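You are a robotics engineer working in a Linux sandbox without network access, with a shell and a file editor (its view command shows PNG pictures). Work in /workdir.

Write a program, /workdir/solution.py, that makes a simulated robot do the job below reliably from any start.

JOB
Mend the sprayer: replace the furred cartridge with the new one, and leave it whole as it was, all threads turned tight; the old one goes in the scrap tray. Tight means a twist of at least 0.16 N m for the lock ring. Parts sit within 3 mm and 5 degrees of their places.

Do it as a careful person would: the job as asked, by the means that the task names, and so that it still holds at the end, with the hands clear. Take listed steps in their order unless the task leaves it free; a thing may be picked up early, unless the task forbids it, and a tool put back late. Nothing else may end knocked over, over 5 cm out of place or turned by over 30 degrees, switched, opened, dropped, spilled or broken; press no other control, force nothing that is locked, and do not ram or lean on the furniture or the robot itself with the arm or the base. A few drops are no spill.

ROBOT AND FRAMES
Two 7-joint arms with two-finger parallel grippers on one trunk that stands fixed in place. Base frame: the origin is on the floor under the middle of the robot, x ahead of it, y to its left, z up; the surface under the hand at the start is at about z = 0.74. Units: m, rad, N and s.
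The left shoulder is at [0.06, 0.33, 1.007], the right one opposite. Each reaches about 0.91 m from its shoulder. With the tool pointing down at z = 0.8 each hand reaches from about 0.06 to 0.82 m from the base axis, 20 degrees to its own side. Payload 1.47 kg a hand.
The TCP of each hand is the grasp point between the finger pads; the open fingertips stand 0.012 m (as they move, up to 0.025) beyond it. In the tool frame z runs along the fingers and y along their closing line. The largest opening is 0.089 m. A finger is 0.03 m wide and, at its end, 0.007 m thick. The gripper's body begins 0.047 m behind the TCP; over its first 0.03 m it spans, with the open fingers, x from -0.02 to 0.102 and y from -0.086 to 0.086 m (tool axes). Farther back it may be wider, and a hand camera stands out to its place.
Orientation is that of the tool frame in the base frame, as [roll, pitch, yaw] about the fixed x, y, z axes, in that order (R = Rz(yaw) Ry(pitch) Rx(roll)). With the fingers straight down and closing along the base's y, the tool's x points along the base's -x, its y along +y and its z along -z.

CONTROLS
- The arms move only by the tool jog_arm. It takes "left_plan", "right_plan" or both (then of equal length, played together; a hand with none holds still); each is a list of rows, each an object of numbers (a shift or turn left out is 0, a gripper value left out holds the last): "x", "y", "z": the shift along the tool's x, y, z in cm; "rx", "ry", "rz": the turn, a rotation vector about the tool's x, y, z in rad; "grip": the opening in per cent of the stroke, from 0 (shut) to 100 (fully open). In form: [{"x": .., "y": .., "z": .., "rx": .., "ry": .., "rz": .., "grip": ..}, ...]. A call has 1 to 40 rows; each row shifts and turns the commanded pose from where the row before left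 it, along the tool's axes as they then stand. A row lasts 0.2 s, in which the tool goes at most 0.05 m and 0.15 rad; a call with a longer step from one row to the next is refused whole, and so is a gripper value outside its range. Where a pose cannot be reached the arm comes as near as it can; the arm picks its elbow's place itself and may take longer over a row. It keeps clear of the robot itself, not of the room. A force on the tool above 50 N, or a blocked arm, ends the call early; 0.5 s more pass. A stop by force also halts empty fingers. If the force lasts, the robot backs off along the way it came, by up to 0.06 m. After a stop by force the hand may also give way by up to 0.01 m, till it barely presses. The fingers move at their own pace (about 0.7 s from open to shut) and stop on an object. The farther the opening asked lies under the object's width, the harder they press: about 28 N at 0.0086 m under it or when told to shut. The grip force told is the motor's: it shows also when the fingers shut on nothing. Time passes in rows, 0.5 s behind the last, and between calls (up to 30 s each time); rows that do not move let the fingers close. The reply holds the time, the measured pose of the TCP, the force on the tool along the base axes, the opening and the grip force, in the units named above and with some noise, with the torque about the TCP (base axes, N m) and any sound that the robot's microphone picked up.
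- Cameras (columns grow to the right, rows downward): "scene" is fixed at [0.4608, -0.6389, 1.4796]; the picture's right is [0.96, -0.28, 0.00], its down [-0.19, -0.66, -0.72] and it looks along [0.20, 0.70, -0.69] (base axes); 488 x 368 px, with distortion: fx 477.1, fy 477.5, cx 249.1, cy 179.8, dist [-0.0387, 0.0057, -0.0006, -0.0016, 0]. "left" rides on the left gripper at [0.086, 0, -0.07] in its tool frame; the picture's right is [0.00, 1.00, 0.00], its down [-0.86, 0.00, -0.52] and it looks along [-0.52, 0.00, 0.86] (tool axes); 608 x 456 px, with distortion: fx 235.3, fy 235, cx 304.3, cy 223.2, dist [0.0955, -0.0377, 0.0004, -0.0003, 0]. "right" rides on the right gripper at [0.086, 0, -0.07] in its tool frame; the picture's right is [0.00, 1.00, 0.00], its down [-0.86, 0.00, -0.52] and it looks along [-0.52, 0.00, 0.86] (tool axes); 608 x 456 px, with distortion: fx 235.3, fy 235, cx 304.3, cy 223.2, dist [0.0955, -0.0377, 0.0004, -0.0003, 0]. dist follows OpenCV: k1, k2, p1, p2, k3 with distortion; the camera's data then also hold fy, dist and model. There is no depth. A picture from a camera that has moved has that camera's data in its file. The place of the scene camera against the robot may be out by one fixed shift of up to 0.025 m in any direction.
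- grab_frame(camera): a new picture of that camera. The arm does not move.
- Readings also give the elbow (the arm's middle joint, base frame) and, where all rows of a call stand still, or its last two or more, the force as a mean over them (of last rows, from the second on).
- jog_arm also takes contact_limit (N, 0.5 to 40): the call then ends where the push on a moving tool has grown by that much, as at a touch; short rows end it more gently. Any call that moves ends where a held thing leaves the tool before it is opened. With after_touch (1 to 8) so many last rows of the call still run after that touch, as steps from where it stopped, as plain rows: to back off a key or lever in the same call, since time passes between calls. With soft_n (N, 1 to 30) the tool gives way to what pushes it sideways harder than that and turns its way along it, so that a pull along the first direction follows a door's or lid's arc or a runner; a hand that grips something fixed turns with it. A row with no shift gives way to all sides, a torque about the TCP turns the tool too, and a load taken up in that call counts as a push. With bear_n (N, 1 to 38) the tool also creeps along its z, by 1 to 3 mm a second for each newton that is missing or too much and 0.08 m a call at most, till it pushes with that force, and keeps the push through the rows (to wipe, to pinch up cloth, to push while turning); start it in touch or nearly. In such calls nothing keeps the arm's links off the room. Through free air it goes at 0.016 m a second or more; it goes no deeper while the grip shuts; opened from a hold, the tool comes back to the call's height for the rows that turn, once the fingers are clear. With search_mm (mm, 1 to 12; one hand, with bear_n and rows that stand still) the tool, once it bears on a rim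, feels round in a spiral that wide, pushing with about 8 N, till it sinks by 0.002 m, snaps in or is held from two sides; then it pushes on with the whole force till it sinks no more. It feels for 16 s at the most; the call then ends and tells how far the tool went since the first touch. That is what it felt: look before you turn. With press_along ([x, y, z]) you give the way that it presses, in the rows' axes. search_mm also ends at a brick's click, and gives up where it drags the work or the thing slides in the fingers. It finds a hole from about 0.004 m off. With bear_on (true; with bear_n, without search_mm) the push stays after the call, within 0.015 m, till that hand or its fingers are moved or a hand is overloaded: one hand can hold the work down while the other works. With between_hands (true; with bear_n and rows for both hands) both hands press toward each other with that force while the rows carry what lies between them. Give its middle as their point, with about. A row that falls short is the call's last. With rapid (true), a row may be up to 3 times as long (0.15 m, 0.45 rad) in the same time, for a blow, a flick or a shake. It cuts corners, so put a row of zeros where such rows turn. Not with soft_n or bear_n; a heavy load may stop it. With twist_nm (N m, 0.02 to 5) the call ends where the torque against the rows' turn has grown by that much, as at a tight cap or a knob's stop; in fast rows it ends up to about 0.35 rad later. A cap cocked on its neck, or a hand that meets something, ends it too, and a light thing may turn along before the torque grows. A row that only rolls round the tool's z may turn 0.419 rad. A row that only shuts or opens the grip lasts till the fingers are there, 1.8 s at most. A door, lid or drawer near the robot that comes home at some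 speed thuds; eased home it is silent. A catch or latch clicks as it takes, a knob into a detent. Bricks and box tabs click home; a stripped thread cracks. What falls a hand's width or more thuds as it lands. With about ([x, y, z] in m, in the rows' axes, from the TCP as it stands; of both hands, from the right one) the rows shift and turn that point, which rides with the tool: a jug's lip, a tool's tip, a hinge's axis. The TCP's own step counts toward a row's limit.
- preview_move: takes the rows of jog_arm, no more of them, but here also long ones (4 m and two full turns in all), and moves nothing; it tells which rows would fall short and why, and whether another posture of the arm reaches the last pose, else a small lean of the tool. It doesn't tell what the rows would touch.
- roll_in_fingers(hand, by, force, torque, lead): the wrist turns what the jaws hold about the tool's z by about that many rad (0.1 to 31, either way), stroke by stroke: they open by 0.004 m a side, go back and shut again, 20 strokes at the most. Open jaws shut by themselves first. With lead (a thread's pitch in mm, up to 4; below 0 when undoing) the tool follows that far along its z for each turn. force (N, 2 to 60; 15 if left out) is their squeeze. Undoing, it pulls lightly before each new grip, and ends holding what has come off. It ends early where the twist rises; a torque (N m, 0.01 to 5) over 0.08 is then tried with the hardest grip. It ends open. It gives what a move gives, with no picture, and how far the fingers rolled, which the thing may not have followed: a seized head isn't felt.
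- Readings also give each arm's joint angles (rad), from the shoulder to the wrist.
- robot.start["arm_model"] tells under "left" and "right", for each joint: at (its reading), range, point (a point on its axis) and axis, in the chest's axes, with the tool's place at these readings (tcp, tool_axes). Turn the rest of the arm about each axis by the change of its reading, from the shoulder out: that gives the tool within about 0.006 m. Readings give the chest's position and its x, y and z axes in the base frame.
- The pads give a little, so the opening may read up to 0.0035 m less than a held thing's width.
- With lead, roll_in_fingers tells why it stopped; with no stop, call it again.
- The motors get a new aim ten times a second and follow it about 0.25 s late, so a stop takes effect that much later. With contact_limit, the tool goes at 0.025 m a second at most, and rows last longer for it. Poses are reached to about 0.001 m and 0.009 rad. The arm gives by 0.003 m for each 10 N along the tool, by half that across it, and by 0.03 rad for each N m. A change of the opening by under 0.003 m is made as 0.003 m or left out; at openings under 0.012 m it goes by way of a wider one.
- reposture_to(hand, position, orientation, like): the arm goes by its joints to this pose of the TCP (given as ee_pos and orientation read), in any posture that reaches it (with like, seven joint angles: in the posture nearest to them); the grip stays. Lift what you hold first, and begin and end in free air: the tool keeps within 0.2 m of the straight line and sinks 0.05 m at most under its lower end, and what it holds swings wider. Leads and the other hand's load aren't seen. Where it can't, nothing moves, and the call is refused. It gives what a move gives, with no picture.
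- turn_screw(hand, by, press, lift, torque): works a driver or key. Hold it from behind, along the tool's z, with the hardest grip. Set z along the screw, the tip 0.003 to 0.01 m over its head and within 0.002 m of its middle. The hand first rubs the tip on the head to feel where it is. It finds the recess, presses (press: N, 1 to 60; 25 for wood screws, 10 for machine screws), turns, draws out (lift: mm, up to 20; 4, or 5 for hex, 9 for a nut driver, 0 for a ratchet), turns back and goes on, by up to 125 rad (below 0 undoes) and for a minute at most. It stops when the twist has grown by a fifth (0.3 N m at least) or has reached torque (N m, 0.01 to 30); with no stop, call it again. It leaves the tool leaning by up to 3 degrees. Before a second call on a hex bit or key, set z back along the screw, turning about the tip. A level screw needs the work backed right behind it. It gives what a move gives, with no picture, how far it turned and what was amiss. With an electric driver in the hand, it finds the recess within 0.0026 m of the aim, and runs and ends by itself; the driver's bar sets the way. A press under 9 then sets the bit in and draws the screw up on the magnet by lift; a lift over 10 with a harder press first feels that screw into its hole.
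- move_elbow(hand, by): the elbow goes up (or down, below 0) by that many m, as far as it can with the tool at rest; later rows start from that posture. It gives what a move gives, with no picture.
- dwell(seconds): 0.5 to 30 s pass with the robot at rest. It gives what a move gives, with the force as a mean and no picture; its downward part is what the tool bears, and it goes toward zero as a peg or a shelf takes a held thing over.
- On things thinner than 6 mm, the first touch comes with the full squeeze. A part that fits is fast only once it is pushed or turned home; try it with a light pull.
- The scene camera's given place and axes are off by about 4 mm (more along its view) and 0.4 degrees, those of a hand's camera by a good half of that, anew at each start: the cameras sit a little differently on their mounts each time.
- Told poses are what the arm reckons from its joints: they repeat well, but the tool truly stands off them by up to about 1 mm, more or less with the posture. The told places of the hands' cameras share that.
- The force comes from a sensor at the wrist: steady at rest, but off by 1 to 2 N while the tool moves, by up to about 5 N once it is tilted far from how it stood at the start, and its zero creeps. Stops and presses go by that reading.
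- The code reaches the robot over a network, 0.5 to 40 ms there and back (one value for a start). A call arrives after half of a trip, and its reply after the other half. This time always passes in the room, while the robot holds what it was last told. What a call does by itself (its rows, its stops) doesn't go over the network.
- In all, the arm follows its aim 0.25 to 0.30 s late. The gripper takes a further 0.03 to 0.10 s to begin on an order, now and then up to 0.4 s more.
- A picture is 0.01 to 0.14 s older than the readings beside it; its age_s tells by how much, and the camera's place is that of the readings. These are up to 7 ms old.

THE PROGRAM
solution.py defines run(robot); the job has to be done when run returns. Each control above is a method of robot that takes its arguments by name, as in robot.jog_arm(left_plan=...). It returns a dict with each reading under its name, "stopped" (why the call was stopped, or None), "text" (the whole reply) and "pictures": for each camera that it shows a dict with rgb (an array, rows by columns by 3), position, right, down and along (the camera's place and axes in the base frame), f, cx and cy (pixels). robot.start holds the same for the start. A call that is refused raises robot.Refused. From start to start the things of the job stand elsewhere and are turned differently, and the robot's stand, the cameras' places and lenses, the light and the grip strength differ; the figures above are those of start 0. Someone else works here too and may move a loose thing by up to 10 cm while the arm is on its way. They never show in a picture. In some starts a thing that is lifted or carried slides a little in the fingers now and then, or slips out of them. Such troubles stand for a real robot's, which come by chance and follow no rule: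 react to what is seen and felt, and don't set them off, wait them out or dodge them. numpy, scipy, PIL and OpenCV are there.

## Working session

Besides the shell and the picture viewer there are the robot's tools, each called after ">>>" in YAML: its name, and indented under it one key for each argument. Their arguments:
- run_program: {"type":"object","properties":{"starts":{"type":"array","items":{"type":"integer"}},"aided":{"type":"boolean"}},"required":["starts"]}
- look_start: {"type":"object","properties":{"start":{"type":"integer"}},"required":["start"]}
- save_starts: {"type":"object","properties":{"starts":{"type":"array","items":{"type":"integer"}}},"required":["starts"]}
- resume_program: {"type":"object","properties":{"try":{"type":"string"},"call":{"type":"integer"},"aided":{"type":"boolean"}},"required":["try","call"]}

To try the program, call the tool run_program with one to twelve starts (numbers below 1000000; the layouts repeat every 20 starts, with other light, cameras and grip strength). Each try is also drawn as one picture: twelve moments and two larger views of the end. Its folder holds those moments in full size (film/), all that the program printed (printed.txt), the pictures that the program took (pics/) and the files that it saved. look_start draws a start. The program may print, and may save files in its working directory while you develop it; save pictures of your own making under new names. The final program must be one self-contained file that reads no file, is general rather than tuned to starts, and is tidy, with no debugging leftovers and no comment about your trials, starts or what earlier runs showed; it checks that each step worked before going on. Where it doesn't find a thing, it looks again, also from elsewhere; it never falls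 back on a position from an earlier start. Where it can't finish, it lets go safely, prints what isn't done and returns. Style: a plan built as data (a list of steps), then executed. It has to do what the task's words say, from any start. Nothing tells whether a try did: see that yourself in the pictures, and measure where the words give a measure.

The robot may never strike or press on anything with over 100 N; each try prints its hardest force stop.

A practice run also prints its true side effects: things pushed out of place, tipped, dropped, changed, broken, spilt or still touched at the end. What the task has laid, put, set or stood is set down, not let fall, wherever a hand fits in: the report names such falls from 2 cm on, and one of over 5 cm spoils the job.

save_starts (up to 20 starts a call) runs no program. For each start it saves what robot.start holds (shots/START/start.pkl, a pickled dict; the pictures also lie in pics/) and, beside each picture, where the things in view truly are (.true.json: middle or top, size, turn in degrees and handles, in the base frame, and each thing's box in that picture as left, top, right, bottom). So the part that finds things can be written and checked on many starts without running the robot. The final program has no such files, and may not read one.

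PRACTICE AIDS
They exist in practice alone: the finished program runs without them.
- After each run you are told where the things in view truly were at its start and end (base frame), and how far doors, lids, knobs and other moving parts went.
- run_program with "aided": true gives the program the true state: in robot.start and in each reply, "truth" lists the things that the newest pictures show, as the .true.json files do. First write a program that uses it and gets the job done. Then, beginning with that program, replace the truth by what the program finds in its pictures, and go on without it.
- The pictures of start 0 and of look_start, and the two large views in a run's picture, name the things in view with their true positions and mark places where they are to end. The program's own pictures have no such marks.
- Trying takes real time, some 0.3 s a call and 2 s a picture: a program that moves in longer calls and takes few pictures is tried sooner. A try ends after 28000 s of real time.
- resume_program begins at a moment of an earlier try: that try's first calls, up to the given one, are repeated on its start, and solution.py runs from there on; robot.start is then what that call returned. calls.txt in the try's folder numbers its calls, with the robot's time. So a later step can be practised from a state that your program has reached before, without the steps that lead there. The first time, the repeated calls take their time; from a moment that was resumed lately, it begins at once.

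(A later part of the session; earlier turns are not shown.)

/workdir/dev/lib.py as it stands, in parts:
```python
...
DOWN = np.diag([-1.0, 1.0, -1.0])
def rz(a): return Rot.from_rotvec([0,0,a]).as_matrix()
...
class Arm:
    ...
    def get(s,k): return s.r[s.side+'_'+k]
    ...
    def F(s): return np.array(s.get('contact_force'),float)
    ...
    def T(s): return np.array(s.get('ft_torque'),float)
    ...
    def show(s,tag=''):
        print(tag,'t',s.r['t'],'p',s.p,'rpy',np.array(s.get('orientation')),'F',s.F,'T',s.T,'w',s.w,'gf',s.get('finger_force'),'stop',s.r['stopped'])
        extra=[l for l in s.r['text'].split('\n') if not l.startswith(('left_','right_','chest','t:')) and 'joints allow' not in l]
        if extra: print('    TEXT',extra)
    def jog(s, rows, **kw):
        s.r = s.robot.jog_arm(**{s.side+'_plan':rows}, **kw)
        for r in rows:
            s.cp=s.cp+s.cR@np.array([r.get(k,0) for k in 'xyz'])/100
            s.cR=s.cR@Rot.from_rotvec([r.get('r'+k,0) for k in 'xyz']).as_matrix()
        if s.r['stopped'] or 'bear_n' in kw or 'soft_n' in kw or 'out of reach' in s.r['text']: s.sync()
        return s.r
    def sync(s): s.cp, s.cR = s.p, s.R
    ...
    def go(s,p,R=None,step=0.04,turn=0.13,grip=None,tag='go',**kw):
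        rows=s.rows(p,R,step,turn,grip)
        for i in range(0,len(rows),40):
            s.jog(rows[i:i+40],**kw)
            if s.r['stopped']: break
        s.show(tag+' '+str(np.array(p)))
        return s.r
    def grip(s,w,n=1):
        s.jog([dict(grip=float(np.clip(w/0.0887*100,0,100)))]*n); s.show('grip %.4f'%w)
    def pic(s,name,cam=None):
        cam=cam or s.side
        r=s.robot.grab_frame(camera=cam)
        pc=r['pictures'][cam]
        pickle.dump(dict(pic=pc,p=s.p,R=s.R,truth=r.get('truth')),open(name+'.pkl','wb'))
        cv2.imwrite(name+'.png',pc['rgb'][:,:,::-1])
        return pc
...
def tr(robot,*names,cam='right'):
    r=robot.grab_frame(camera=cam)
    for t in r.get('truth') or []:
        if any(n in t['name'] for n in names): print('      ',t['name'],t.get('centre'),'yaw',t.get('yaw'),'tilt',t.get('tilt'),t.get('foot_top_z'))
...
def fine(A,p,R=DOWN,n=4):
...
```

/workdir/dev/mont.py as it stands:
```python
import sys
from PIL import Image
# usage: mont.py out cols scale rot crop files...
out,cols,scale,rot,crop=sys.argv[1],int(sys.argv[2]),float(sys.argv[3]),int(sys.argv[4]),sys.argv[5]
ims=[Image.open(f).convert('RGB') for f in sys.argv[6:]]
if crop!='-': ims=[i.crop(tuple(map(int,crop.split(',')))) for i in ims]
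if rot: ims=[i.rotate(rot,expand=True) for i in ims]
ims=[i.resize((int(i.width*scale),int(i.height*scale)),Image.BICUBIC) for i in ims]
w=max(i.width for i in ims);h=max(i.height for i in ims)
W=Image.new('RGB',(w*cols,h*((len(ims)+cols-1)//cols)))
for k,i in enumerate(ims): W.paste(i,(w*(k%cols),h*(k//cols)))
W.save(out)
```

```bash
cd /workdir; cat > dev/e7.py <<'E'
def run(robot):
    A=Arm(robot,'left'); B=Arm(robot,'right')
    S=np.array([0.62,0.03,0.0])
    R=rz(2.0)@DOWN
    A.go(S+Z*0.88,R); fine(A,S+Z*0.88,R,n=2)
    A.go(S+Z*0.835,step=0.002,contact_limit=5); tr(robot,'lock')
    for k in range(3):
        A.r=robot.roll_in_fingers(hand='left',by=22,force=25,lead=2,torque=0.25); A.sync(); A.show('roll'); print(A.get('joint angles'))
        tr(robot,'lock')
        if A.r['stopped']: break
    A.go(A.cp,R); fine(A,S+Z*0.833,R,n=2); A.grip(0)
    for k in range(6):
        A.jog([dict(rz=0.005)]); A.show('t')
        if abs(A.T[2])>0.3: break
    A.jog([dict(rz=0.01)]*8,twist_nm=0.05); A.show('tw'); tr(robot,'lock')
    A.grip(0.075)
    A.go(S+Z*0.91,R)
    P=np.array([0.639,0.299,0])
    A.go(P+Z*0.91,rz(3.1)@DOWN); A.go(P+Z*0.83); A.pic('b0'); fine(A,P+Z*0.768,rz(3.1)@DOWN,n=2); A.grip(0.05); A.go(P+Z*0.91);  A.go(S+Z*0.91,R)
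    fine(A,S+Z*0.876,R,n=2); A.pic('b1')
    for k in range(20):
        A.go(A.cp-Z*0.002)
        if A.F[2]>22: break
    tr(robot,'bump'); A.grip(0.075); tr(robot,'bump');A.go(S+Z*0.91); A.pic('b2')
E
cat dev/lib.py dev/e7.py > solution.py
```

```text
(no output)
```

>>> resume_program:
  try: "runs/007_start0"
  call: 383
  aided: true

```text
start 0: the program ran to its end; ended at 633 s after 61 calls; force stops 0; side effects: none; picture: runs/008_start0/film.png
truly, at the start (base frame, m): new cartridge middle [0.518, 0.165, 0.764], turned -97.0 degrees; spray rose middle [0.62, 0.03, 0.84], turned -90.0 degrees; lock ring middle [0.62, 0.03, 0.827], turned -90.0 degrees; rubber bumper middle [0.62, 0.03, 0.84], turned -90.0 degrees; spray scrap top [0.64, -0.21, 0.744], turned -90.0 degrees; white parts tray middle [0.593, 0.236, 0.746], turned -97.0 degrees; scrap tray middle [0.64, -0.21, 0.755], turned -90.0 degrees
truly, at the end (base frame, m): spray rose middle [0.62, 0.03, 0.84], turned -90.0 degrees; lock ring middle [0.62, 0.03, 0.827], turned -100.0 degrees; rubber bumper middle [0.62, 0.03, 0.842], turned -151.0 degrees; furred cartridge middle [0.52, 0.245, 0.764], turned -90.0 degrees; spray scrap top [0.64, -0.21, 0.744], turned -90.0 degrees; scrap tray middle [0.64, -0.21, 0.755], turned -90.0 degrees; white parts tray middle [0.593, 0.236, 0.746], turned -97.0 degrees; sprayer leaflet middle [0.916, -0.109, 0.873], turned -85.0 degrees
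 p [0.6199 0.0305 0.8616] rpy [ 3.14  -0.005 -1.138] F [-0.5  1.2  1.1] T [-0.1   0.02  0.01] w 0.0588 gf 24.1 stop None
go [0.62 0.03 0.86] t 620.8 p [0.6199 0.0305 0.8611] rpy [-3.142 -0.005 -1.138] F [-0.6  2.5  2.1] T [-0.05  0.04  0.01] w 0.0588 gf 23.6 stop None
go [0.62  0.03  0.858] t 621.5 p [0.6196 0.0308 0.8583] rpy [ 3.14  -0.005 -1.138] F [0.2 1.6 1.1] T [-0.14  0.07  0.01] w 0.0588 gf 23.5 stop None
go [0.62  0.03  0.856] t 622.3 p [0.6194 0.0306 0.8568] rpy [-3.142 -0.003 -1.138] F [-0.1  3.   2.2] T [-0.04  0.05  0.01] w 0.0588 gf 24.1 stop None
go [0.62  0.03  0.854] t 623.1 p [0.6198 0.031  0.856 ] rpy [-3.142 -0.005 -1.138] F [-0.9  3.8  3.9] T [-0.09  0.03  0.02] w 0.0588 gf 24.6 stop None
go [0.62  0.03  0.852] t 623.8 p [0.6198 0.031  0.8558] rpy [ 3.142 -0.007 -1.136] F [-2.3  4.6  7.1] T [-0.1   0.06  0.03] w 0.0588 gf 23.8 stop None
go [0.62 0.03 0.85] t 624.6 p [0.6199 0.031  0.8556] rpy [ 3.142 -0.009 -1.136] F [-3.4  5.2  8.6] T [-0.13  0.06  0.03] w 0.0588 gf 23.7 stop None
go [0.62  0.03  0.848] t 625.4 p [0.62   0.0309 0.8549] rpy [-3.14  -0.009 -1.136] F [-4.4  5.9 10.9] T [-0.1   0.12  0.03] w 0.0588 gf 24.1 stop None
go [0.62  0.03  0.846] t 626.1 p [0.6201 0.0309 0.8544] rpy [-3.14  -0.01  -1.136] F [-6.6  6.8 14.1] T [-0.1   0.13  0.03] w 0.0588 gf 24.2 stop None
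go [0.62  0.03  0.844] t 626.9 p [0.6198 0.031  0.8543] rpy [-3.14  -0.01  -1.136] F [-7.2  7.2 15.9] T [-0.09  0.17  0.03] w 0.0588 gf 24.4 stop None
go [0.62  0.03  0.842] t 627.7 p [0.6203 0.0304 0.8536] rpy [-3.142 -0.011 -1.138] F [-7.4  7.2 17.6] T [-0.11  0.2  -0.02] w 0.0588 gf 24.1 stop None
go [0.62 0.03 0.84] t 628.4 p [0.6205 0.0298 0.852 ] rpy [-3.141 -0.012 -1.142] F [-7.   5.7 17.4] T [-0.03  0.27 -0.05] w 0.0588 gf 25.0 stop None
go [0.62  0.03  0.838] t 629.2 p [0.6209 0.0291 0.8503] rpy [-3.138 -0.014 -1.141] F [-5.4  5.2 17.4] T [-0.08  0.2  -0.05] w 0.0588 gf 25.3 stop None
go [0.62  0.03  0.836] t 630.0 p [0.6214 0.0284 0.8484] rpy [-3.14  -0.014 -1.141] F [-5.5  4.5 18.2] T [-0.1   0.24 -0.05] w 0.0588 gf 24.6 stop None
       rubber bumper [0.621, 0.03, 0.841] yaw -151.0 tilt 0 [0.829, 0.853]
grip 0.0750 t 631.8 p [0.6209 0.0282 0.8485] rpy [-3.14  -0.014 -1.141] F [0.5 0.7 1.1] T [-0.12  0.08  0.01] w 0.0755 gf 0.1 stop None
       rubber bumper [0.62, 0.03, 0.842] yaw -151.0 tilt 0 [0.83, 0.854]
go [0.62 0.03 0.91] t 632.9 p [0.6198 0.0302 0.9097] rpy [ 3.14  -0.007 -1.141] F [0.4 0.7 1.4] T [-0.13  0.07  0.01] w 0.0755 gf 0.1 stop None
```

```bash
cd /workdir; R=runs/008_start0; cat $R/printed.txt | grep -v "stopped in row" | cut -c1-200 | head -42;  tail -1 $R/calls.txt
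```

```text
go [0.62 0.03 0.88] t 499.7 p [0.6199 0.0296 0.8801] rpy [ 3.138  0.002 -3.14 ] F [0.6 0.4 0.2] T [-0.08  0.1   0.01] w 0.0547 gf 26.9 stop None
    TEXT ['left hand out of reach, approached as far as the arm can: row 1 (row 1: joint 7 at its end (1 is at the shoulder); short by 0.0 m and 0.122 rad)']
go [0.62 0.03 0.88] t 500.5 p [0.6199 0.0296 0.8802] rpy [ 3.138  0.002 -3.14 ] F [0.7 0.3 0.2] T [-0.06  0.12  0.01] w 0.0547 gf 26.8 stop None
    TEXT ['left hand out of reach, approached as far as the arm can: row 1 (row 1: joint 7 at its end (1 is at the shoulder); short by 0.0 m and 0.122 rad)']
fix [0.62 0.03 0.88] t 504.6 p [0.62   0.0295 0.8805] rpy [3.14  0.002 0.855] F [0.3 0.3 0.2] T [-0.06  0.06  0.01] w 0.0547 gf 26.6 stop None
fix [0.62 0.03 0.88] t 508.4 p [0.6202 0.03   0.8801] rpy [ 3.14  -0.002 -1.145] F [0.4 0.4 0. ] T [-0.07  0.06  0.01] w 0.0547 gf 26.7 stop None
       lock ring [0.62, 0.03, 0.832] yaw 80.0 tilt 0 [0.813, 0.85]
roll t 582.6 p [0.6198 0.0306 0.8323] rpy [ 3.131 -0.005 -0.168] F [0.3 0.9 0.8] T [-0.15  0.06  0.01] w 0.0687 gf 0.0 stop the twist at the wrist rose to the torque asked for
    TEXT ['fingers rolled: 15.307', 'strokes: 7', 'stopped: the twist at the wrist rose to the torque asked for']
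[0.789, 0.733, -0.408, 1.447, 0.326, 1.019, 0.138]
       lock ring [0.62, 0.03, 0.827] yaw -95.0 tilt 0 [0.808, 0.845]
go [0.6198 0.0306 0.8323] t 584.8 p [0.6202 0.031  0.8324] rpy [-3.14  -0.005 -1.136] F [0.  0.6 0.9] T [-0.11  0.    0.01] w 0.0694 gf 0.0 stop None
go [0.62  0.03  0.833] t 585.5 p [0.6197 0.0298 0.8332] rpy [-3.141 -0.005 -1.134] F [0.3 0.8 1.1] T [-0.14  0.05  0.01] w 0.0694 gf 0.0 stop None
fix [0.62  0.03  0.833] t 586.3 p [0.6199 0.0297 0.8334] rpy [ 3.142  0.007 -1.143] F [0.1 0.5 1. ] T [-0.09  0.02  0.01] w 0.0694 gf 0.0 stop None
fix [0.62  0.03  0.833] t 587.1 p [0.6196 0.0298 0.8323] rpy [ 3.141 -0.005 -1.143] F [0.3 0.7 0.8] T [-0.12  0.06  0.01] w 0.0694 gf 0.0 stop None
grip 0.0000 t 588.6 p [0.62   0.0299 0.8326] rpy [-3.138 -0.005 -1.143] F [0.2 0.6 0.9] T [-0.09  0.03  0.01] w 0.0558 gf 27.9 stop None
t t 589.4 p [0.62   0.0299 0.8326] rpy [-3.138 -0.005 -1.143] F [0.1 0.4 0.9] T [-0.13  0.03  0.28] w 0.0558 gf 27.6 stop None
t t 590.1 p [0.62   0.0299 0.8326] rpy [-3.138 -0.005 -1.143] F [0.1 0.4 1. ] T [-0.12  0.05  0.29] w 0.0558 gf 27.5 stop None
t t 590.9 p [0.6201 0.0299 0.8325] rpy [-3.14  -0.002 -1.154] F [-1.   0.8  1.1] T [-0.11 -0.19  0.29] w 0.0558 gf 27.8 stop None
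t t 591.7 p [0.6201 0.0298 0.8325] rpy [-3.14  -0.002 -1.154] F [-0.8  0.8  1. ] T [-0.13 -0.16  0.29] w 0.0558 gf 27.9 stop None
t t 592.4 p [0.6201 0.0298 0.8325] rpy [-3.138 -0.002 -1.162] F [-0.2  0.3  1.1] T [-0.07  0.01  0.27] w 0.0558 gf 27.5 stop None
t t 593.2 p [0.62   0.0298 0.8325] rpy [-3.138 -0.002 -1.162] F [-0.2  0.4  1. ] T [-0.11  0.03  0.28] w 0.0558 gf 27.6 stop None
tw t 597.0 p [0.62   0.0299 0.8325] rpy [-3.138 -0.005 -1.241] F [0. 1. 1.] T [-0.1  -0.01  0.31] w 0.0558 gf 28.0 stop None
       lock ring [0.62, 0.03, 0.827] yaw -101.0 tilt 0 [0.808, 0.845]
grip 0.0750 t 598.0 p [0.6201 0.03   0.8327] rpy [ 3.141 -0.002 -1.255] F [0.3 0.3 0.8] T [-0.05  0.06  0.01] w 0.0748 gf 0.2 stop None
go [0.62 0.03 0.91] t 598.9 p [0.6192 0.0305 0.9091] rpy [-3.14  -0.004 -1.147] F [0.4 0.6 0.5] T [-0.1   0.07  0.01] w 0.0748 gf 0.1 stop None
go [0.639 0.299 0.91 ] t 601.3 p [0.64   0.2986 0.909 ] rpy [ 3.138 -0.002 -0.047] F [0.5 0.4 1.1] T [-0.09  0.08  0.01] w 0.0748 gf 0.2 stop None
go [0.639 0.299 0.83 ] t 602.4 p [0.6397 0.2993 0.8288] rpy [ 3.14  -0.002 -0.047] F [0.1 0.5 0.7] T [-0.1   0.02  0.01] w 0.0748 gf 0.0 stop None
go [0.639 0.299 0.768] t 603.6 p [0.6398 0.2987 0.7666] rpy [ 3.14  -0.002 -0.047] F [0.7 0.8 0.9] T [-0.14  0.11  0.  ] w 0.0748 gf 0.1 stop None
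fix [0.639 0.299 0.768] t 604.3 p [0.6392 0.2996 0.768 ] rpy [ 3.139 -0.004 -0.038] F [0.6 0.7 0.7] T [-0.12  0.1   0.01] w 0.0748 gf 0.0 stop None
fix [0.639 0.299 0.768] t 605.1 p [0.6389 0.2987 0.7681] rpy [-3.14   0.005 -0.038] F [0.6 0.9 0.9] T [-0.15  0.09  0.01] w 0.0748 gf 0.0 stop None
grip 0.0500 t 606.4 p [0.6392 0.2988 0.7685] rpy [-3.14   0.005 -0.042] F [1.  0.7 2.2] T [-0.13  0.03  0.  ] w 0.0503 gf 1.9 stop None
go [0.639 0.299 0.91 ] t 607.8 p [0.6396 0.2982 0.9103] rpy [-3.14   0.005 -0.042] F [0.4 0.7 0.4] T [-0.12  0.06  0.01] w 0.0503 gf 1.2 stop None
go [0.62 0.03 0.91] t 610.1 p [0.6202 0.0292 0.9095] rpy [ 3.14   0.007 -1.14 ] F [0.4 0.5 0.7] T [-0.1   0.05  0.01] w 0.0503 gf 1.1 stop None
go [0.62  0.03  0.876] t 612.3 p [0.6206 0.0296 0.8765] rpy [ 3.14   0.005 -1.147] F [0.6 0.6 0.6] T [-0.11  0.09  0.01] w 0.0588 gf 24.0 stop None
fix [0.62  0.03  0.876] t 613.8 p [0.6196 0.0297 0.8754] rpy [ 3.14   0.005 -1.138] F [0.1 0.5 0.5] T [-0.09  0.02  0.01] w 0.0588 gf 24.3 stop None
fix [0.62  0.03  0.876] t 614.6 p [0.6195 0.03   0.8764] rpy [ 3.14  -0.007 -1.138] F [0.2 0.6 0.3] T [-0.11  0.03  0.01] w 0.0588 gf 23.8 stop None
go [0.62  0.03  0.874] t 615.4 p [0.6195 0.0304 0.8737] rpy [ 3.14  -0.005 -1.138] F [0.2 0.7 0.6] T [-0.12  0.04  0.01] w 0.0588 gf 23.7 stop None
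go [0.62  0.03  0.872] t 616.2 p [0.6193 0.0301 0.8718] rpy [ 3.14  -0.005 -1.138] F [0.2 0.4 0.9] T [-0.08  0.03  0.01] w 0.0588 gf 24.1 stop None
go [0.62 0.03 0.87] t 616.9 p [0.6195 0.0302 0.8694] rpy [ 3.14  -0.005 -1.138] F [0.3 0.8 0.5] T [-0.15  0.06  0.01] w 0.0588 gf 24.4 stop None
go [0.62  0.03  0.868] t 617.7 p [0.62   0.0306 0.8687] rpy [-3.142 -0.005 -1.138] F [0.3 1.1 2.9] T [-0.02  0.05  0.  ] w 0.0588 gf 23.9 stop None
go [0.62  0.03  0.866] t 618.5 p [0.62   0.0306 0.8682] rpy [-3.142 -0.003 -1.138] F [-0.8  1.2  5.2] T [0.03 0.13 0.03] w 0.0588 gf 24.2 stop None
444 633.0 s grab_frame
```

```bash
cd /workdir; cat > dev/e8.py <<'E'
def run(robot):
    A=Arm(robot,'left'); B=Arm(robot,'right')
    S=np.array([0.62,0.03,0.0])
    R=rz(2.0)@DOWN
    A.grip(0.048)
    fine(A,S+Z*0.882,R,n=2); B.pic('q0')
    for k in range(16):
        A.go(A.cp-Z*0.001)
        if A.F[2]>35 or 'heard' in A.r['text']: break
    tr(robot,'bump'); B.pic('q1'); A.pic('p1')
    A.go(S+Z*0.89); tr(robot,'bump')
    A.grip(0.075); fine(A,S+Z*0.853,R,n=2); A.grip(0.052)
    for k in range(8):
        A.go(A.cp+Z*0.0007)
    tr(robot,'bump')
E
cat dev/lib.py dev/e8.py > solution.py; R=runs/008_start0;python3 dev/mont.py pics/v.png 3 2 180 174,130,434,380 $R/{b0,b1,b2}.png
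```

```text
(no output)
```

>>> resume_program:
  try: "runs/008_start0"
  call: 444
  aided: true

```text
start 0: the program ran to its end; ended at 663 s after 40 calls; force stops 0; side effects: spray bumper is still touched; picture: runs/009_start0/film.png
truly, at the start (base frame, m): new cartridge middle [0.518, 0.165, 0.764], turned -97.0 degrees; spray rose middle [0.62, 0.03, 0.84], turned -90.0 degrees; lock ring middle [0.62, 0.03, 0.827], turned -90.0 degrees; rubber bumper middle [0.62, 0.03, 0.84], turned -90.0 degrees; spray scrap top [0.64, -0.21, 0.744], turned -90.0 degrees; white parts tray middle [0.593, 0.236, 0.746], turned -97.0 degrees; scrap tray middle [0.64, -0.21, 0.755], turned -90.0 degrees
truly, at the end (base frame, m): spray rose middle [0.62, 0.03, 0.84], turned -90.0 degrees; lock ring middle [0.62, 0.03, 0.827], turned -100.0 degrees; rubber bumper middle [0.62, 0.03, 0.848], turned -151.0 degrees; furred cartridge middle [0.52, 0.245, 0.764], turned -90.0 degrees; spray scrap top [0.64, -0.21, 0.744], turned -90.0 degrees; scrap tray middle [0.64, -0.21, 0.755], turned -90.0 degrees; white parts tray middle [0.593, 0.236, 0.746], turned -97.0 degrees; sprayer leaflet middle [0.916, -0.109, 0.873], turned -85.0 degrees
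-3.1  2.9 13.7] T [-0.1   0.29  0.01] w 0.049 gf 2.9 stop None
go [0.62  0.03  0.866] t 650.4 p [0.6209 0.0303 0.8759] rpy [-3.14  -0.004 -1.141] F [-3.7  3.3 15.1] T [-0.1   0.34  0.01] w 0.049 gf 2.7 stop None
       rubber bumper [0.62, 0.03, 0.841] yaw -151.0 tilt 0 [0.829, 0.854]
go [0.62 0.03 0.89] t 651.4 p [0.6196 0.0306 0.8892] rpy [-3.14   0.001 -1.141] F [0.8 1.  1. ] T [-0.18  0.13  0.02] w 0.0476 gf 0.1 stop None
       rubber bumper [0.62, 0.03, 0.842] yaw -151.0 tilt 0 [0.83, 0.854]
grip 0.0750 t 652.4 p [0.6199 0.0306 0.8899] rpy [-3.14   0.001 -1.141] F [0.6 0.6 1. ] T [-0.12  0.1   0.02] w 0.0755 gf 0.2 stop None
go [0.62  0.03  0.853] t 654.0 p [0.6205 0.0305 0.8538] rpy [-3.14   0.001 -1.141] F [0.3 0.7 0.6] T [-0.13  0.06  0.01] w 0.0755 gf 0.1 stop None
fix [0.62  0.03  0.853] t 655.5 p [0.6198 0.0305 0.8525] rpy [-3.14   0.    -1.141] F [0.4 0.9 0.8] T [-0.15  0.07  0.02] w 0.0755 gf 0.0 stop None
fix [0.62  0.03  0.853] t 656.3 p [0.6198 0.0305 0.8525] rpy [-3.14   0.001 -1.141] F [0.5 1.  0.9] T [-0.17  0.09  0.02] w 0.0755 gf 0.0 stop None
grip 0.0520 t 657.2 p [0.6198 0.0303 0.8525] rpy [-3.141 -0.002 -1.141] F [0.6 1.  1.1] T [-0.13  0.1   0.01] w 0.0588 gf 17.8 stop None
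go [0.62   0.03   0.8537] t 658.0 p [0.6196 0.0305 0.8533] rpy [-3.141 -0.002 -1.141] F [0.3 0.8 1.1] T [-0.12  0.05  0.01] w 0.0588 gf 17.6 stop None
go [0.62   0.03   0.8544] t 658.8 p [0.6196 0.0305 0.8534] rpy [-3.141 -0.002 -1.141] F [0.3 0.8 1. ] T [-0.12  0.05  0.01] w 0.0588 gf 17.6 stop None
go [0.62   0.03   0.8551] t 659.5 p [0.6196 0.0303 0.8545] rpy [-3.141 -0.002 -1.141] F [0.6 0.6 1. ] T [-0.11  0.1   0.01] w 0.0588 gf 18.1 stop None
go [0.62   0.03   0.8558] t 660.3 p [0.6196 0.0302 0.8554] rpy [-3.141 -0.002 -1.141] F [0.4 0.4 0.7] T [-0.07  0.06  0.01] w 0.0588 gf 17.8 stop None
go [0.62   0.03   0.8565] t 661.1 p [0.6197 0.0303 0.8564] rpy [-3.141 -0.002 -1.141] F [0.5 0.6 0.7] T [-0.11  0.08  0.01] w 0.0588 gf 17.5 stop None
go [0.62   0.03   0.8572] t 661.9 p [0.6198 0.0303 0.8564] rpy [-3.141 -0.002 -1.141] F [0.3 0.6 0.6] T [-0.11  0.06  0.01] w 0.0588 gf 17.8 stop None
go [0.62   0.03   0.8579] t 662.6 p [0.6198 0.0304 0.8575] rpy [-3.141 -0.002 -1.141] F [0.4 0.6 0.5] T [-0.12  0.06  0.01] w 0.0588 gf 17.8 stop None
go [0.62   0.03   0.8586] t 663.4 p [0.62   0.0305 0.8585] rpy [-3.141 -0.002 -1.141] F [0.3 0.5 0.8] T [-0.1   0.05  0.01] w 0.0588 gf 17.5 stop None
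       rubber bumper [0.62, 0.03, 0.848] yaw -151.0 tilt 0 [0.836, 0.86]
```

```bash
cd /workdir; R=runs/009_start0; cat $R/printed.txt | grep -v "stopped in row" | sed 's/rpy \[[^]]*\]//'| cut -c1-200 | head -22;  tail -1 $R/calls.txt
```

```text
grip 0.0480 t 634.1 p [0.6197 0.0301 0.9101]  F [0.4 0.7 1. ] T [-0.14  0.07  0.01] w 0.0476 gf 0.0 stop None
go [0.62  0.03  0.882] t 635.7 p [0.6207 0.0298 0.8824]  F [0.1 0.4 1. ] T [-0.09  0.03  0.01] w 0.0476 gf 0.0 stop None
fix [0.62  0.03  0.882] t 637.3 p [0.6197 0.03   0.8815]  F [0.3 0.7 1. ] T [-0.13  0.05  0.01] w 0.0476 gf 0.2 stop None
fix [0.62  0.03  0.882] t 638.0 p [0.6197 0.0301 0.8812]  F [0.3 0.8 1. ] T [-0.15  0.05  0.01] w 0.0476 gf 0.1 stop None
go [0.62  0.03  0.881] t 638.9 p [0.6197 0.0301 0.8813]  F [0.3 0.7 1.1] T [-0.13  0.06  0.01] w 0.0476 gf 0.1 stop None
go [0.62 0.03 0.88] t 639.6 p [0.6199 0.0302 0.8795]  F [0.6 0.5 0.9] T [-0.1   0.1   0.01] w 0.0476 gf 0.0 stop None
go [0.62  0.03  0.879] t 640.4 p [0.6197 0.0299 0.8785]  F [0.5 0.6 0.9] T [-0.12  0.08  0.01] w 0.0476 gf 0.0 stop None
go [0.62  0.03  0.878] t 641.2 p [0.6198 0.03   0.8785]  F [0.3 0.5 0.8] T [-0.1   0.05  0.01] w 0.0476 gf 0.2 stop None
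go [0.62  0.03  0.877] t 641.9 p [0.6195 0.0301 0.8772]  F [0.4 0.5 0.7] T [-0.11  0.06  0.01] w 0.0476 gf 0.0 stop None
go [0.62  0.03  0.876] t 642.7 p [0.6198 0.03   0.8768]  F [0.1 0.7 2.5] T [-0.11  0.09  0.01] w 0.0476 gf 0.2 stop None
go [0.62  0.03  0.875] t 643.5 p [0.6199 0.03   0.8767]  F [-0.3  1.   4.3] T [-0.09  0.11  0.01] w 0.0476 gf 0.1 stop None
go [0.62  0.03  0.874] t 644.2 p [0.6201 0.03   0.8767]  F [-1.   1.4  5.9] T [-0.09  0.14  0.01] w 0.0476 gf 0.5 stop None
go [0.62  0.03  0.873] t 645.0 p [0.6202 0.03   0.8766]  F [-1.7  1.9  7.4] T [-0.1   0.15  0.01] w 0.0479 gf 1.1 stop None
go [0.62  0.03  0.872] t 645.8 p [0.6203 0.03   0.8766]  F [-1.6  1.8  7.2] T [-0.08  0.18  0.01] w 0.0479 gf 0.9 stop None
go [0.62  0.03  0.871] t 646.5 p [0.6206 0.0302 0.8763]  F [-2.3  2.2  8.7] T [-0.1   0.21  0.01] w 0.0479 gf 0.7 stop None
go [0.62 0.03 0.87] t 647.3 p [0.6205 0.0302 0.8763]  F [-1.7  1.9  9.6] T [-0.09  0.17  0.01] w 0.0479 gf 1.4 stop None
go [0.62  0.03  0.869] t 648.0 p [0.6206 0.0303 0.8762]  F [-2.   2.1 10.8] T [-0.09  0.21  0.01] w 0.0483 gf 2.0 stop None
go [0.62  0.03  0.868] t 648.8 p [0.6207 0.0303 0.8761]  F [-2.4  2.4 12.3] T [-0.08  0.26  0.02] w 0.0483 gf 2.1 stop None
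go [0.62  0.03  0.867] t 649.6 p [0.6208 0.0303 0.876 ]  F [-3.1  2.9 13.7] T [-0.1   0.29  0.01] w 0.049 gf 2.9 stop None
go [0.62  0.03  0.866] t 650.4 p [0.6209 0.0303 0.8759]  F [-3.7  3.3 15.1] T [-0.1   0.34  0.01] w 0.049 gf 2.7 stop None
       rubber bumper [0.62, 0.03, 0.841] yaw -151.0 tilt 0 [0.829, 0.854]
go [0.62 0.03 0.89] t 651.4 p [0.6196 0.0306 0.8892]  F [0.8 1.  1. ] T [-0.18  0.13  0.02] w 0.0476 gf 0.1 stop None
484 663.4 s grab_frame
```

View /workdir/pics/v.png

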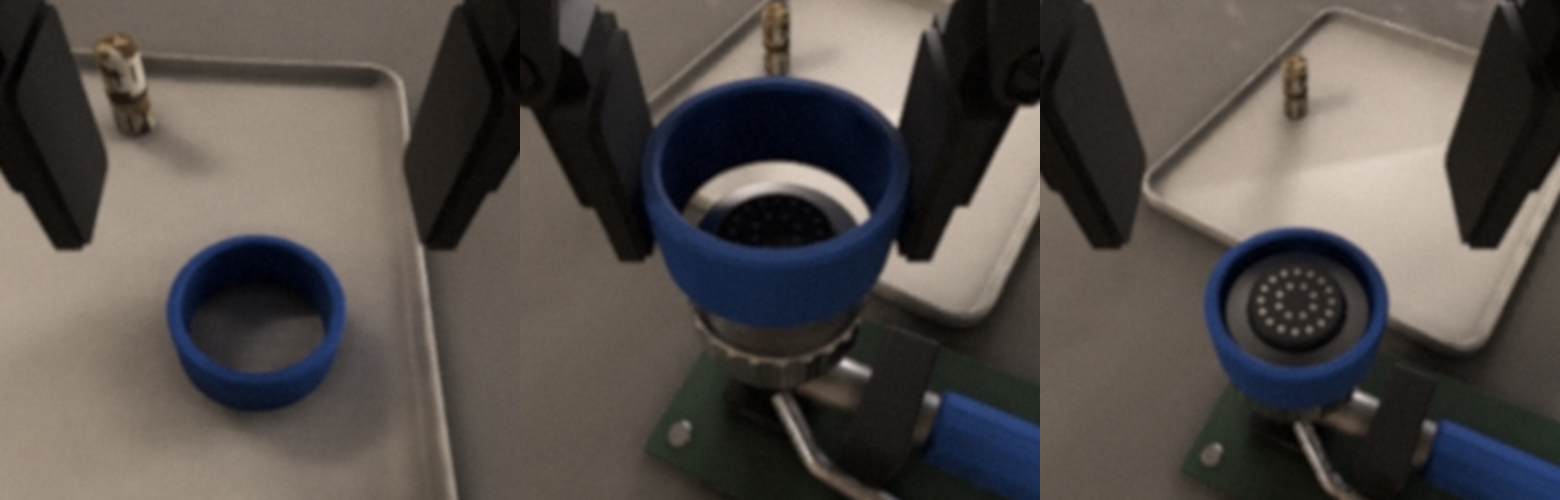

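```bash
cd /workdir; cat > dev/e9.py <<'E'
def run(robot):
    A=Arm(robot,'left'); B=Arm(robot,'right')
    S=np.array([0.62,0.03,0.0])
    R=rz(2.0)@DOWN
    A.go(S+Z*0.854,R); A.grip(0.075); A.go(S+Z*0.885)
    A.grip(0.048)
    fine(A,S+Z*0.879,R,n=2)
    for f in (10,15,20,25,30,36):
        A.jog([dict(z=0)]*8,bear_n=f,soft_n=2); A.show('bear %d'%f); tr(robot,'bump')
        if 'heard' in A.r['text']: break
    A.go(S+Z*0.89); tr(robot,'bump')
    A.grip(0.075); fine(A,S+Z*0.853,R,n=2); A.grip(0.052)
    for k in range(8):
        A.go(A.cp+Z*0.0007)
    tr(robot,'bump')
E
cat dev/lib.py dev/e9.py > solution.py
```

```text
(no output)
```

>>> resume_program:
  try: "runs/009_start0"
  call: 484
  aided: true

```text
start 0: the program ran to its end; ended at 688 s after 28 calls; force stops 0; side effects: spray bumper is still touched; picture: runs/010_start0/film.png
truly, at the start (base frame, m): new cartridge middle [0.518, 0.165, 0.764], turned -97.0 degrees; spray rose middle [0.62, 0.03, 0.84], turned -90.0 degrees; lock ring middle [0.62, 0.03, 0.827], turned -90.0 degrees; rubber bumper middle [0.62, 0.03, 0.84], turned -90.0 degrees; spray scrap top [0.64, -0.21, 0.744], turned -90.0 degrees; white parts tray middle [0.593, 0.236, 0.746], turned -97.0 degrees; scrap tray middle [0.64, -0.21, 0.755], turned -90.0 degrees
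truly, at the end (base frame, m): spray rose middle [0.62, 0.03, 0.84], turned -90.0 degrees; lock ring middle [0.62, 0.03, 0.827], turned -100.0 degrees; rubber bumper middle [0.62, 0.03, 0.84], turned -150.0 degrees; furred cartridge middle [0.52, 0.245, 0.764], turned -90.0 degrees; spray scrap top [0.64, -0.21, 0.744], turned -90.0 degrees; scrap tray middle [0.64, -0.21, 0.755], turned -90.0 degrees; white parts tray middle [0.593, 0.236, 0.746], turned -97.0 degrees; sprayer leaflet middle [0.916, -0.109, 0.873], turned -85.0 degrees
3, 0.84] yaw -150.0 tilt 0 [0.828, 0.852]
go [0.62 0.03 0.89] t 676.0 p [0.6165 0.0315 0.8758] rpy [ 3.133  0.    -1.143] F [2.  0.4 3. ] T [-0.14  0.06  0.01] w 0.0483 gf 1.0 stop stopped in row 1 (left hand): the held thing left the tool; the commanded pose is now the measured one
    TEXT ['stopped in row 1 (left hand): the held thing left the tool; the commanded pose is now the measured one']
       rubber bumper [0.62, 0.03, 0.84] yaw -150.0 tilt 0 [0.828, 0.852]
grip 0.0750 t 677.2 p [0.6164 0.0315 0.8758] rpy [ 3.133  0.    -1.145] F [0.7 0.6 0.9] T [-0.11  0.1   0.02] w 0.0751 gf 0.1 stop None
go [0.62  0.03  0.853] t 678.1 p [0.6199 0.0301 0.8527] rpy [ 3.14   0.005 -1.143] F [0.7 0.8 0.5] T [-0.15  0.12  0.02] w 0.0751 gf 0.1 stop None
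fix [0.62  0.03  0.853] t 678.8 p [0.6207 0.0295 0.8531] rpy [-3.142 -0.009 -1.145] F [0.4 0.4 0.8] T [-0.08  0.07  0.01] w 0.0751 gf 0.1 stop None
fix [0.62  0.03  0.853] t 679.6 p [0.6197 0.0298 0.8529] rpy [-3.142  0.006 -1.135] F [0.3 0.7 1. ] T [-0.13  0.06  0.02] w 0.0751 gf 0.0 stop None
grip 0.0520 t 681.3 p [0.62   0.0298 0.8531] rpy [-3.14   0.006 -1.136] F [0.6 0.8 1. ] T [-0.14  0.06  0.02] w 0.0588 gf 16.7 stop None
go [0.62   0.03   0.8537] t 682.9 p [0.62   0.0298 0.8531] rpy [-3.14   0.006 -1.136] F [0.9 0.4 0.8] T [-0.13  0.05  0.01] w 0.0588 gf 16.7 stop None
go [0.62   0.03   0.8544] t 683.6 p [0.62   0.0298 0.8531] rpy [-3.14   0.006 -1.136] F [ 1.4  0.1 -1.8] T [-0.14  0.03  0.01] w 0.0588 gf 16.4 stop None
go [0.62   0.03   0.8551] t 684.4 p [0.62   0.0298 0.8531] rpy [-3.14   0.006 -1.136] F [ 1.6 -0.1 -4.3] T [-0.14  0.01  0.01] w 0.0588 gf 16.9 stop None
go [0.62   0.03   0.8558] t 685.2 p [0.62   0.0298 0.8531] rpy [-3.142  0.006 -1.136] F [ 1.8 -0.3 -6.6] T [-0.14  0.02  0.01] w 0.0588 gf 17.1 stop None
go [0.62   0.03   0.8565] t 686.0 p [0.62   0.0298 0.8531] rpy [-3.142  0.006 -1.136] F [ 1.2  0.  -7.9] T [-0.14  0.02  0.01] w 0.0588 gf 16.7 stop None
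go [0.62   0.03   0.8572] t 686.7 p [0.62   0.0298 0.8531] rpy [-3.142  0.006 -1.136] F [  1.6  -0.2 -10.4] T [-0.15  0.03  0.01] w 0.0588 gf 16.2 stop None
go [0.62   0.03   0.8579] t 687.5 p [0.62   0.0298 0.8531] rpy [-3.142  0.006 -1.136] F [  2.1  -0.8 -12. ] T [-0.15 -0.03  0.01] w 0.0588 gf 16.6 stop None
go [0.62   0.03   0.8586] t 688.2 p [0.62   0.0298 0.8531] rpy [-3.142  0.006 -1.136] F [  2.1  -0.9 -12. ] T [-0.16 -0.01  0.01] w 0.0588 gf 16.5 stop None
       rubber bumper [0.62, 0.03, 0.84] yaw -150.0 tilt 0 [0.828, 0.852]
```

```bash
cd /workdir; R=runs/010_start0; cat $R/printed.txt | grep -v "stopped in row" | cut -c1-200 | head -22;  tail -1 $R/calls.txt
```

```text
go [0.62  0.03  0.854] t 664.2 p [0.6199 0.0305 0.8534] rpy [-3.141 -0.002 -1.141] F [-0.4  1.   1. ] T [-0.13 -0.01  0.02] w 0.0588 gf 17.6 stop None
grip 0.0750 t 665.1 p [0.6197 0.0298 0.8535] rpy [-3.141 -0.002 -1.141] F [0.1 0.8 1.1] T [-0.13  0.02  0.02] w 0.0748 gf 0.1 stop None
go [0.62  0.03  0.885] t 666.1 p [0.6204 0.0295 0.8848] rpy [-3.141 -0.002 -1.141] F [0.3 0.8 1.5] T [-0.15  0.05  0.01] w 0.0748 gf 0.1 stop None
grip 0.0480 t 667.0 p [0.6204 0.0295 0.885 ] rpy [-3.141 -0.002 -1.141] F [0.2 0.9 1. ] T [-0.16  0.04  0.01] w 0.0479 gf 0.1 stop None
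go [0.62  0.03  0.879] t 667.8 p [0.6201 0.0296 0.8796] rpy [-3.141 -0.003 -1.141] F [0.6 0.5 1.3] T [-0.1   0.09  0.02] w 0.0479 gf 0.1 stop None
fix [0.62  0.03  0.879] t 668.6 p [0.6201 0.03   0.8791] rpy [-3.141 -0.002 -1.141] F [0.6 0.6 1. ] T [-0.11  0.1   0.02] w 0.0479 gf 0.0 stop None
bear 10 t 670.7 p [0.6209 0.0298 0.8761] rpy [ 3.138 -0.002 -1.141] F [-1.4  1.8 10.2] T [-0.05  0.17  0.01] w 0.049 gf 1.5 stop None
       rubber bumper [0.62, 0.03, 0.841] yaw -150.0 tilt 0 [0.829, 0.854]
bear 15 t 672.9 p [0.6208 0.03   0.876 ] rpy [ 3.141 -0.007 -1.143] F [-0.7  0.9 14.3] T [-0.07  0.21  0.01] w 0.0493 gf 3.1 stop None
       rubber bumper [0.62, 0.03, 0.841] yaw -150.0 tilt 0 [0.829, 0.854]
bear 20 t 675.1 p [0.6208 0.0304 0.8749] rpy [ 3.136 -0.004 -1.143] F [-1.6  2.6 19.5] T [-0.08  0.18 -0.01] w 0.0496 gf 4.5 stop None
    TEXT ['heard: snap']
       rubber bumper [0.62, 0.03, 0.84] yaw -150.0 tilt 0 [0.828, 0.852]
       rubber bumper [0.62, 0.03, 0.84] yaw -150.0 tilt 0 [0.828, 0.852]
grip 0.0750 t 677.2 p [0.6164 0.0315 0.8758] rpy [ 3.133  0.    -1.145] F [0.7 0.6 0.9] T [-0.11  0.1   0.02] w 0.0751 gf 0.1 stop None
go [0.62  0.03  0.853] t 678.1 p [0.6199 0.0301 0.8527] rpy [ 3.14   0.005 -1.143] F [0.7 0.8 0.5] T [-0.15  0.12  0.02] w 0.0751 gf 0.1 stop None
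fix [0.62  0.03  0.853] t 678.8 p [0.6207 0.0295 0.8531] rpy [-3.142 -0.009 -1.145] F [0.4 0.4 0.8] T [-0.08  0.07  0.01] w 0.0751 gf 0.1 stop None
fix [0.62  0.03  0.853] t 679.6 p [0.6197 0.0298 0.8529] rpy [-3.142  0.006 -1.135] F [0.3 0.7 1. ] T [-0.13  0.06  0.02] w 0.0751 gf 0.0 stop None
grip 0.0520 t 681.3 p [0.62   0.0298 0.8531] rpy [-3.14   0.006 -1.136] F [0.6 0.8 1. ] T [-0.14  0.06  0.02] w 0.0588 gf 16.7 stop None
go [0.62   0.03   0.8537] t 682.9 p [0.62   0.0298 0.8531] rpy [-3.14   0.006 -1.136] F [0.9 0.4 0.8] T [-0.13  0.05  0.01] w 0.0588 gf 16.7 stop None
go [0.62   0.03   0.8544] t 683.6 p [0.62   0.0298 0.8531] rpy [-3.14   0.006 -1.136] F [ 1.4  0.1 -1.8] T [-0.14  0.03  0.01] w 0.0588 gf 16.4 stop None
go [0.62   0.03   0.8551] t 684.4 p [0.62   0.0298 0.8531] rpy [-3.14   0.006 -1.136] F [ 1.6 -0.1 -4.3] T [-0.14  0.01  0.01] w 0.0588 gf 16.9 stop None
512 688.3 s grab_frame
```

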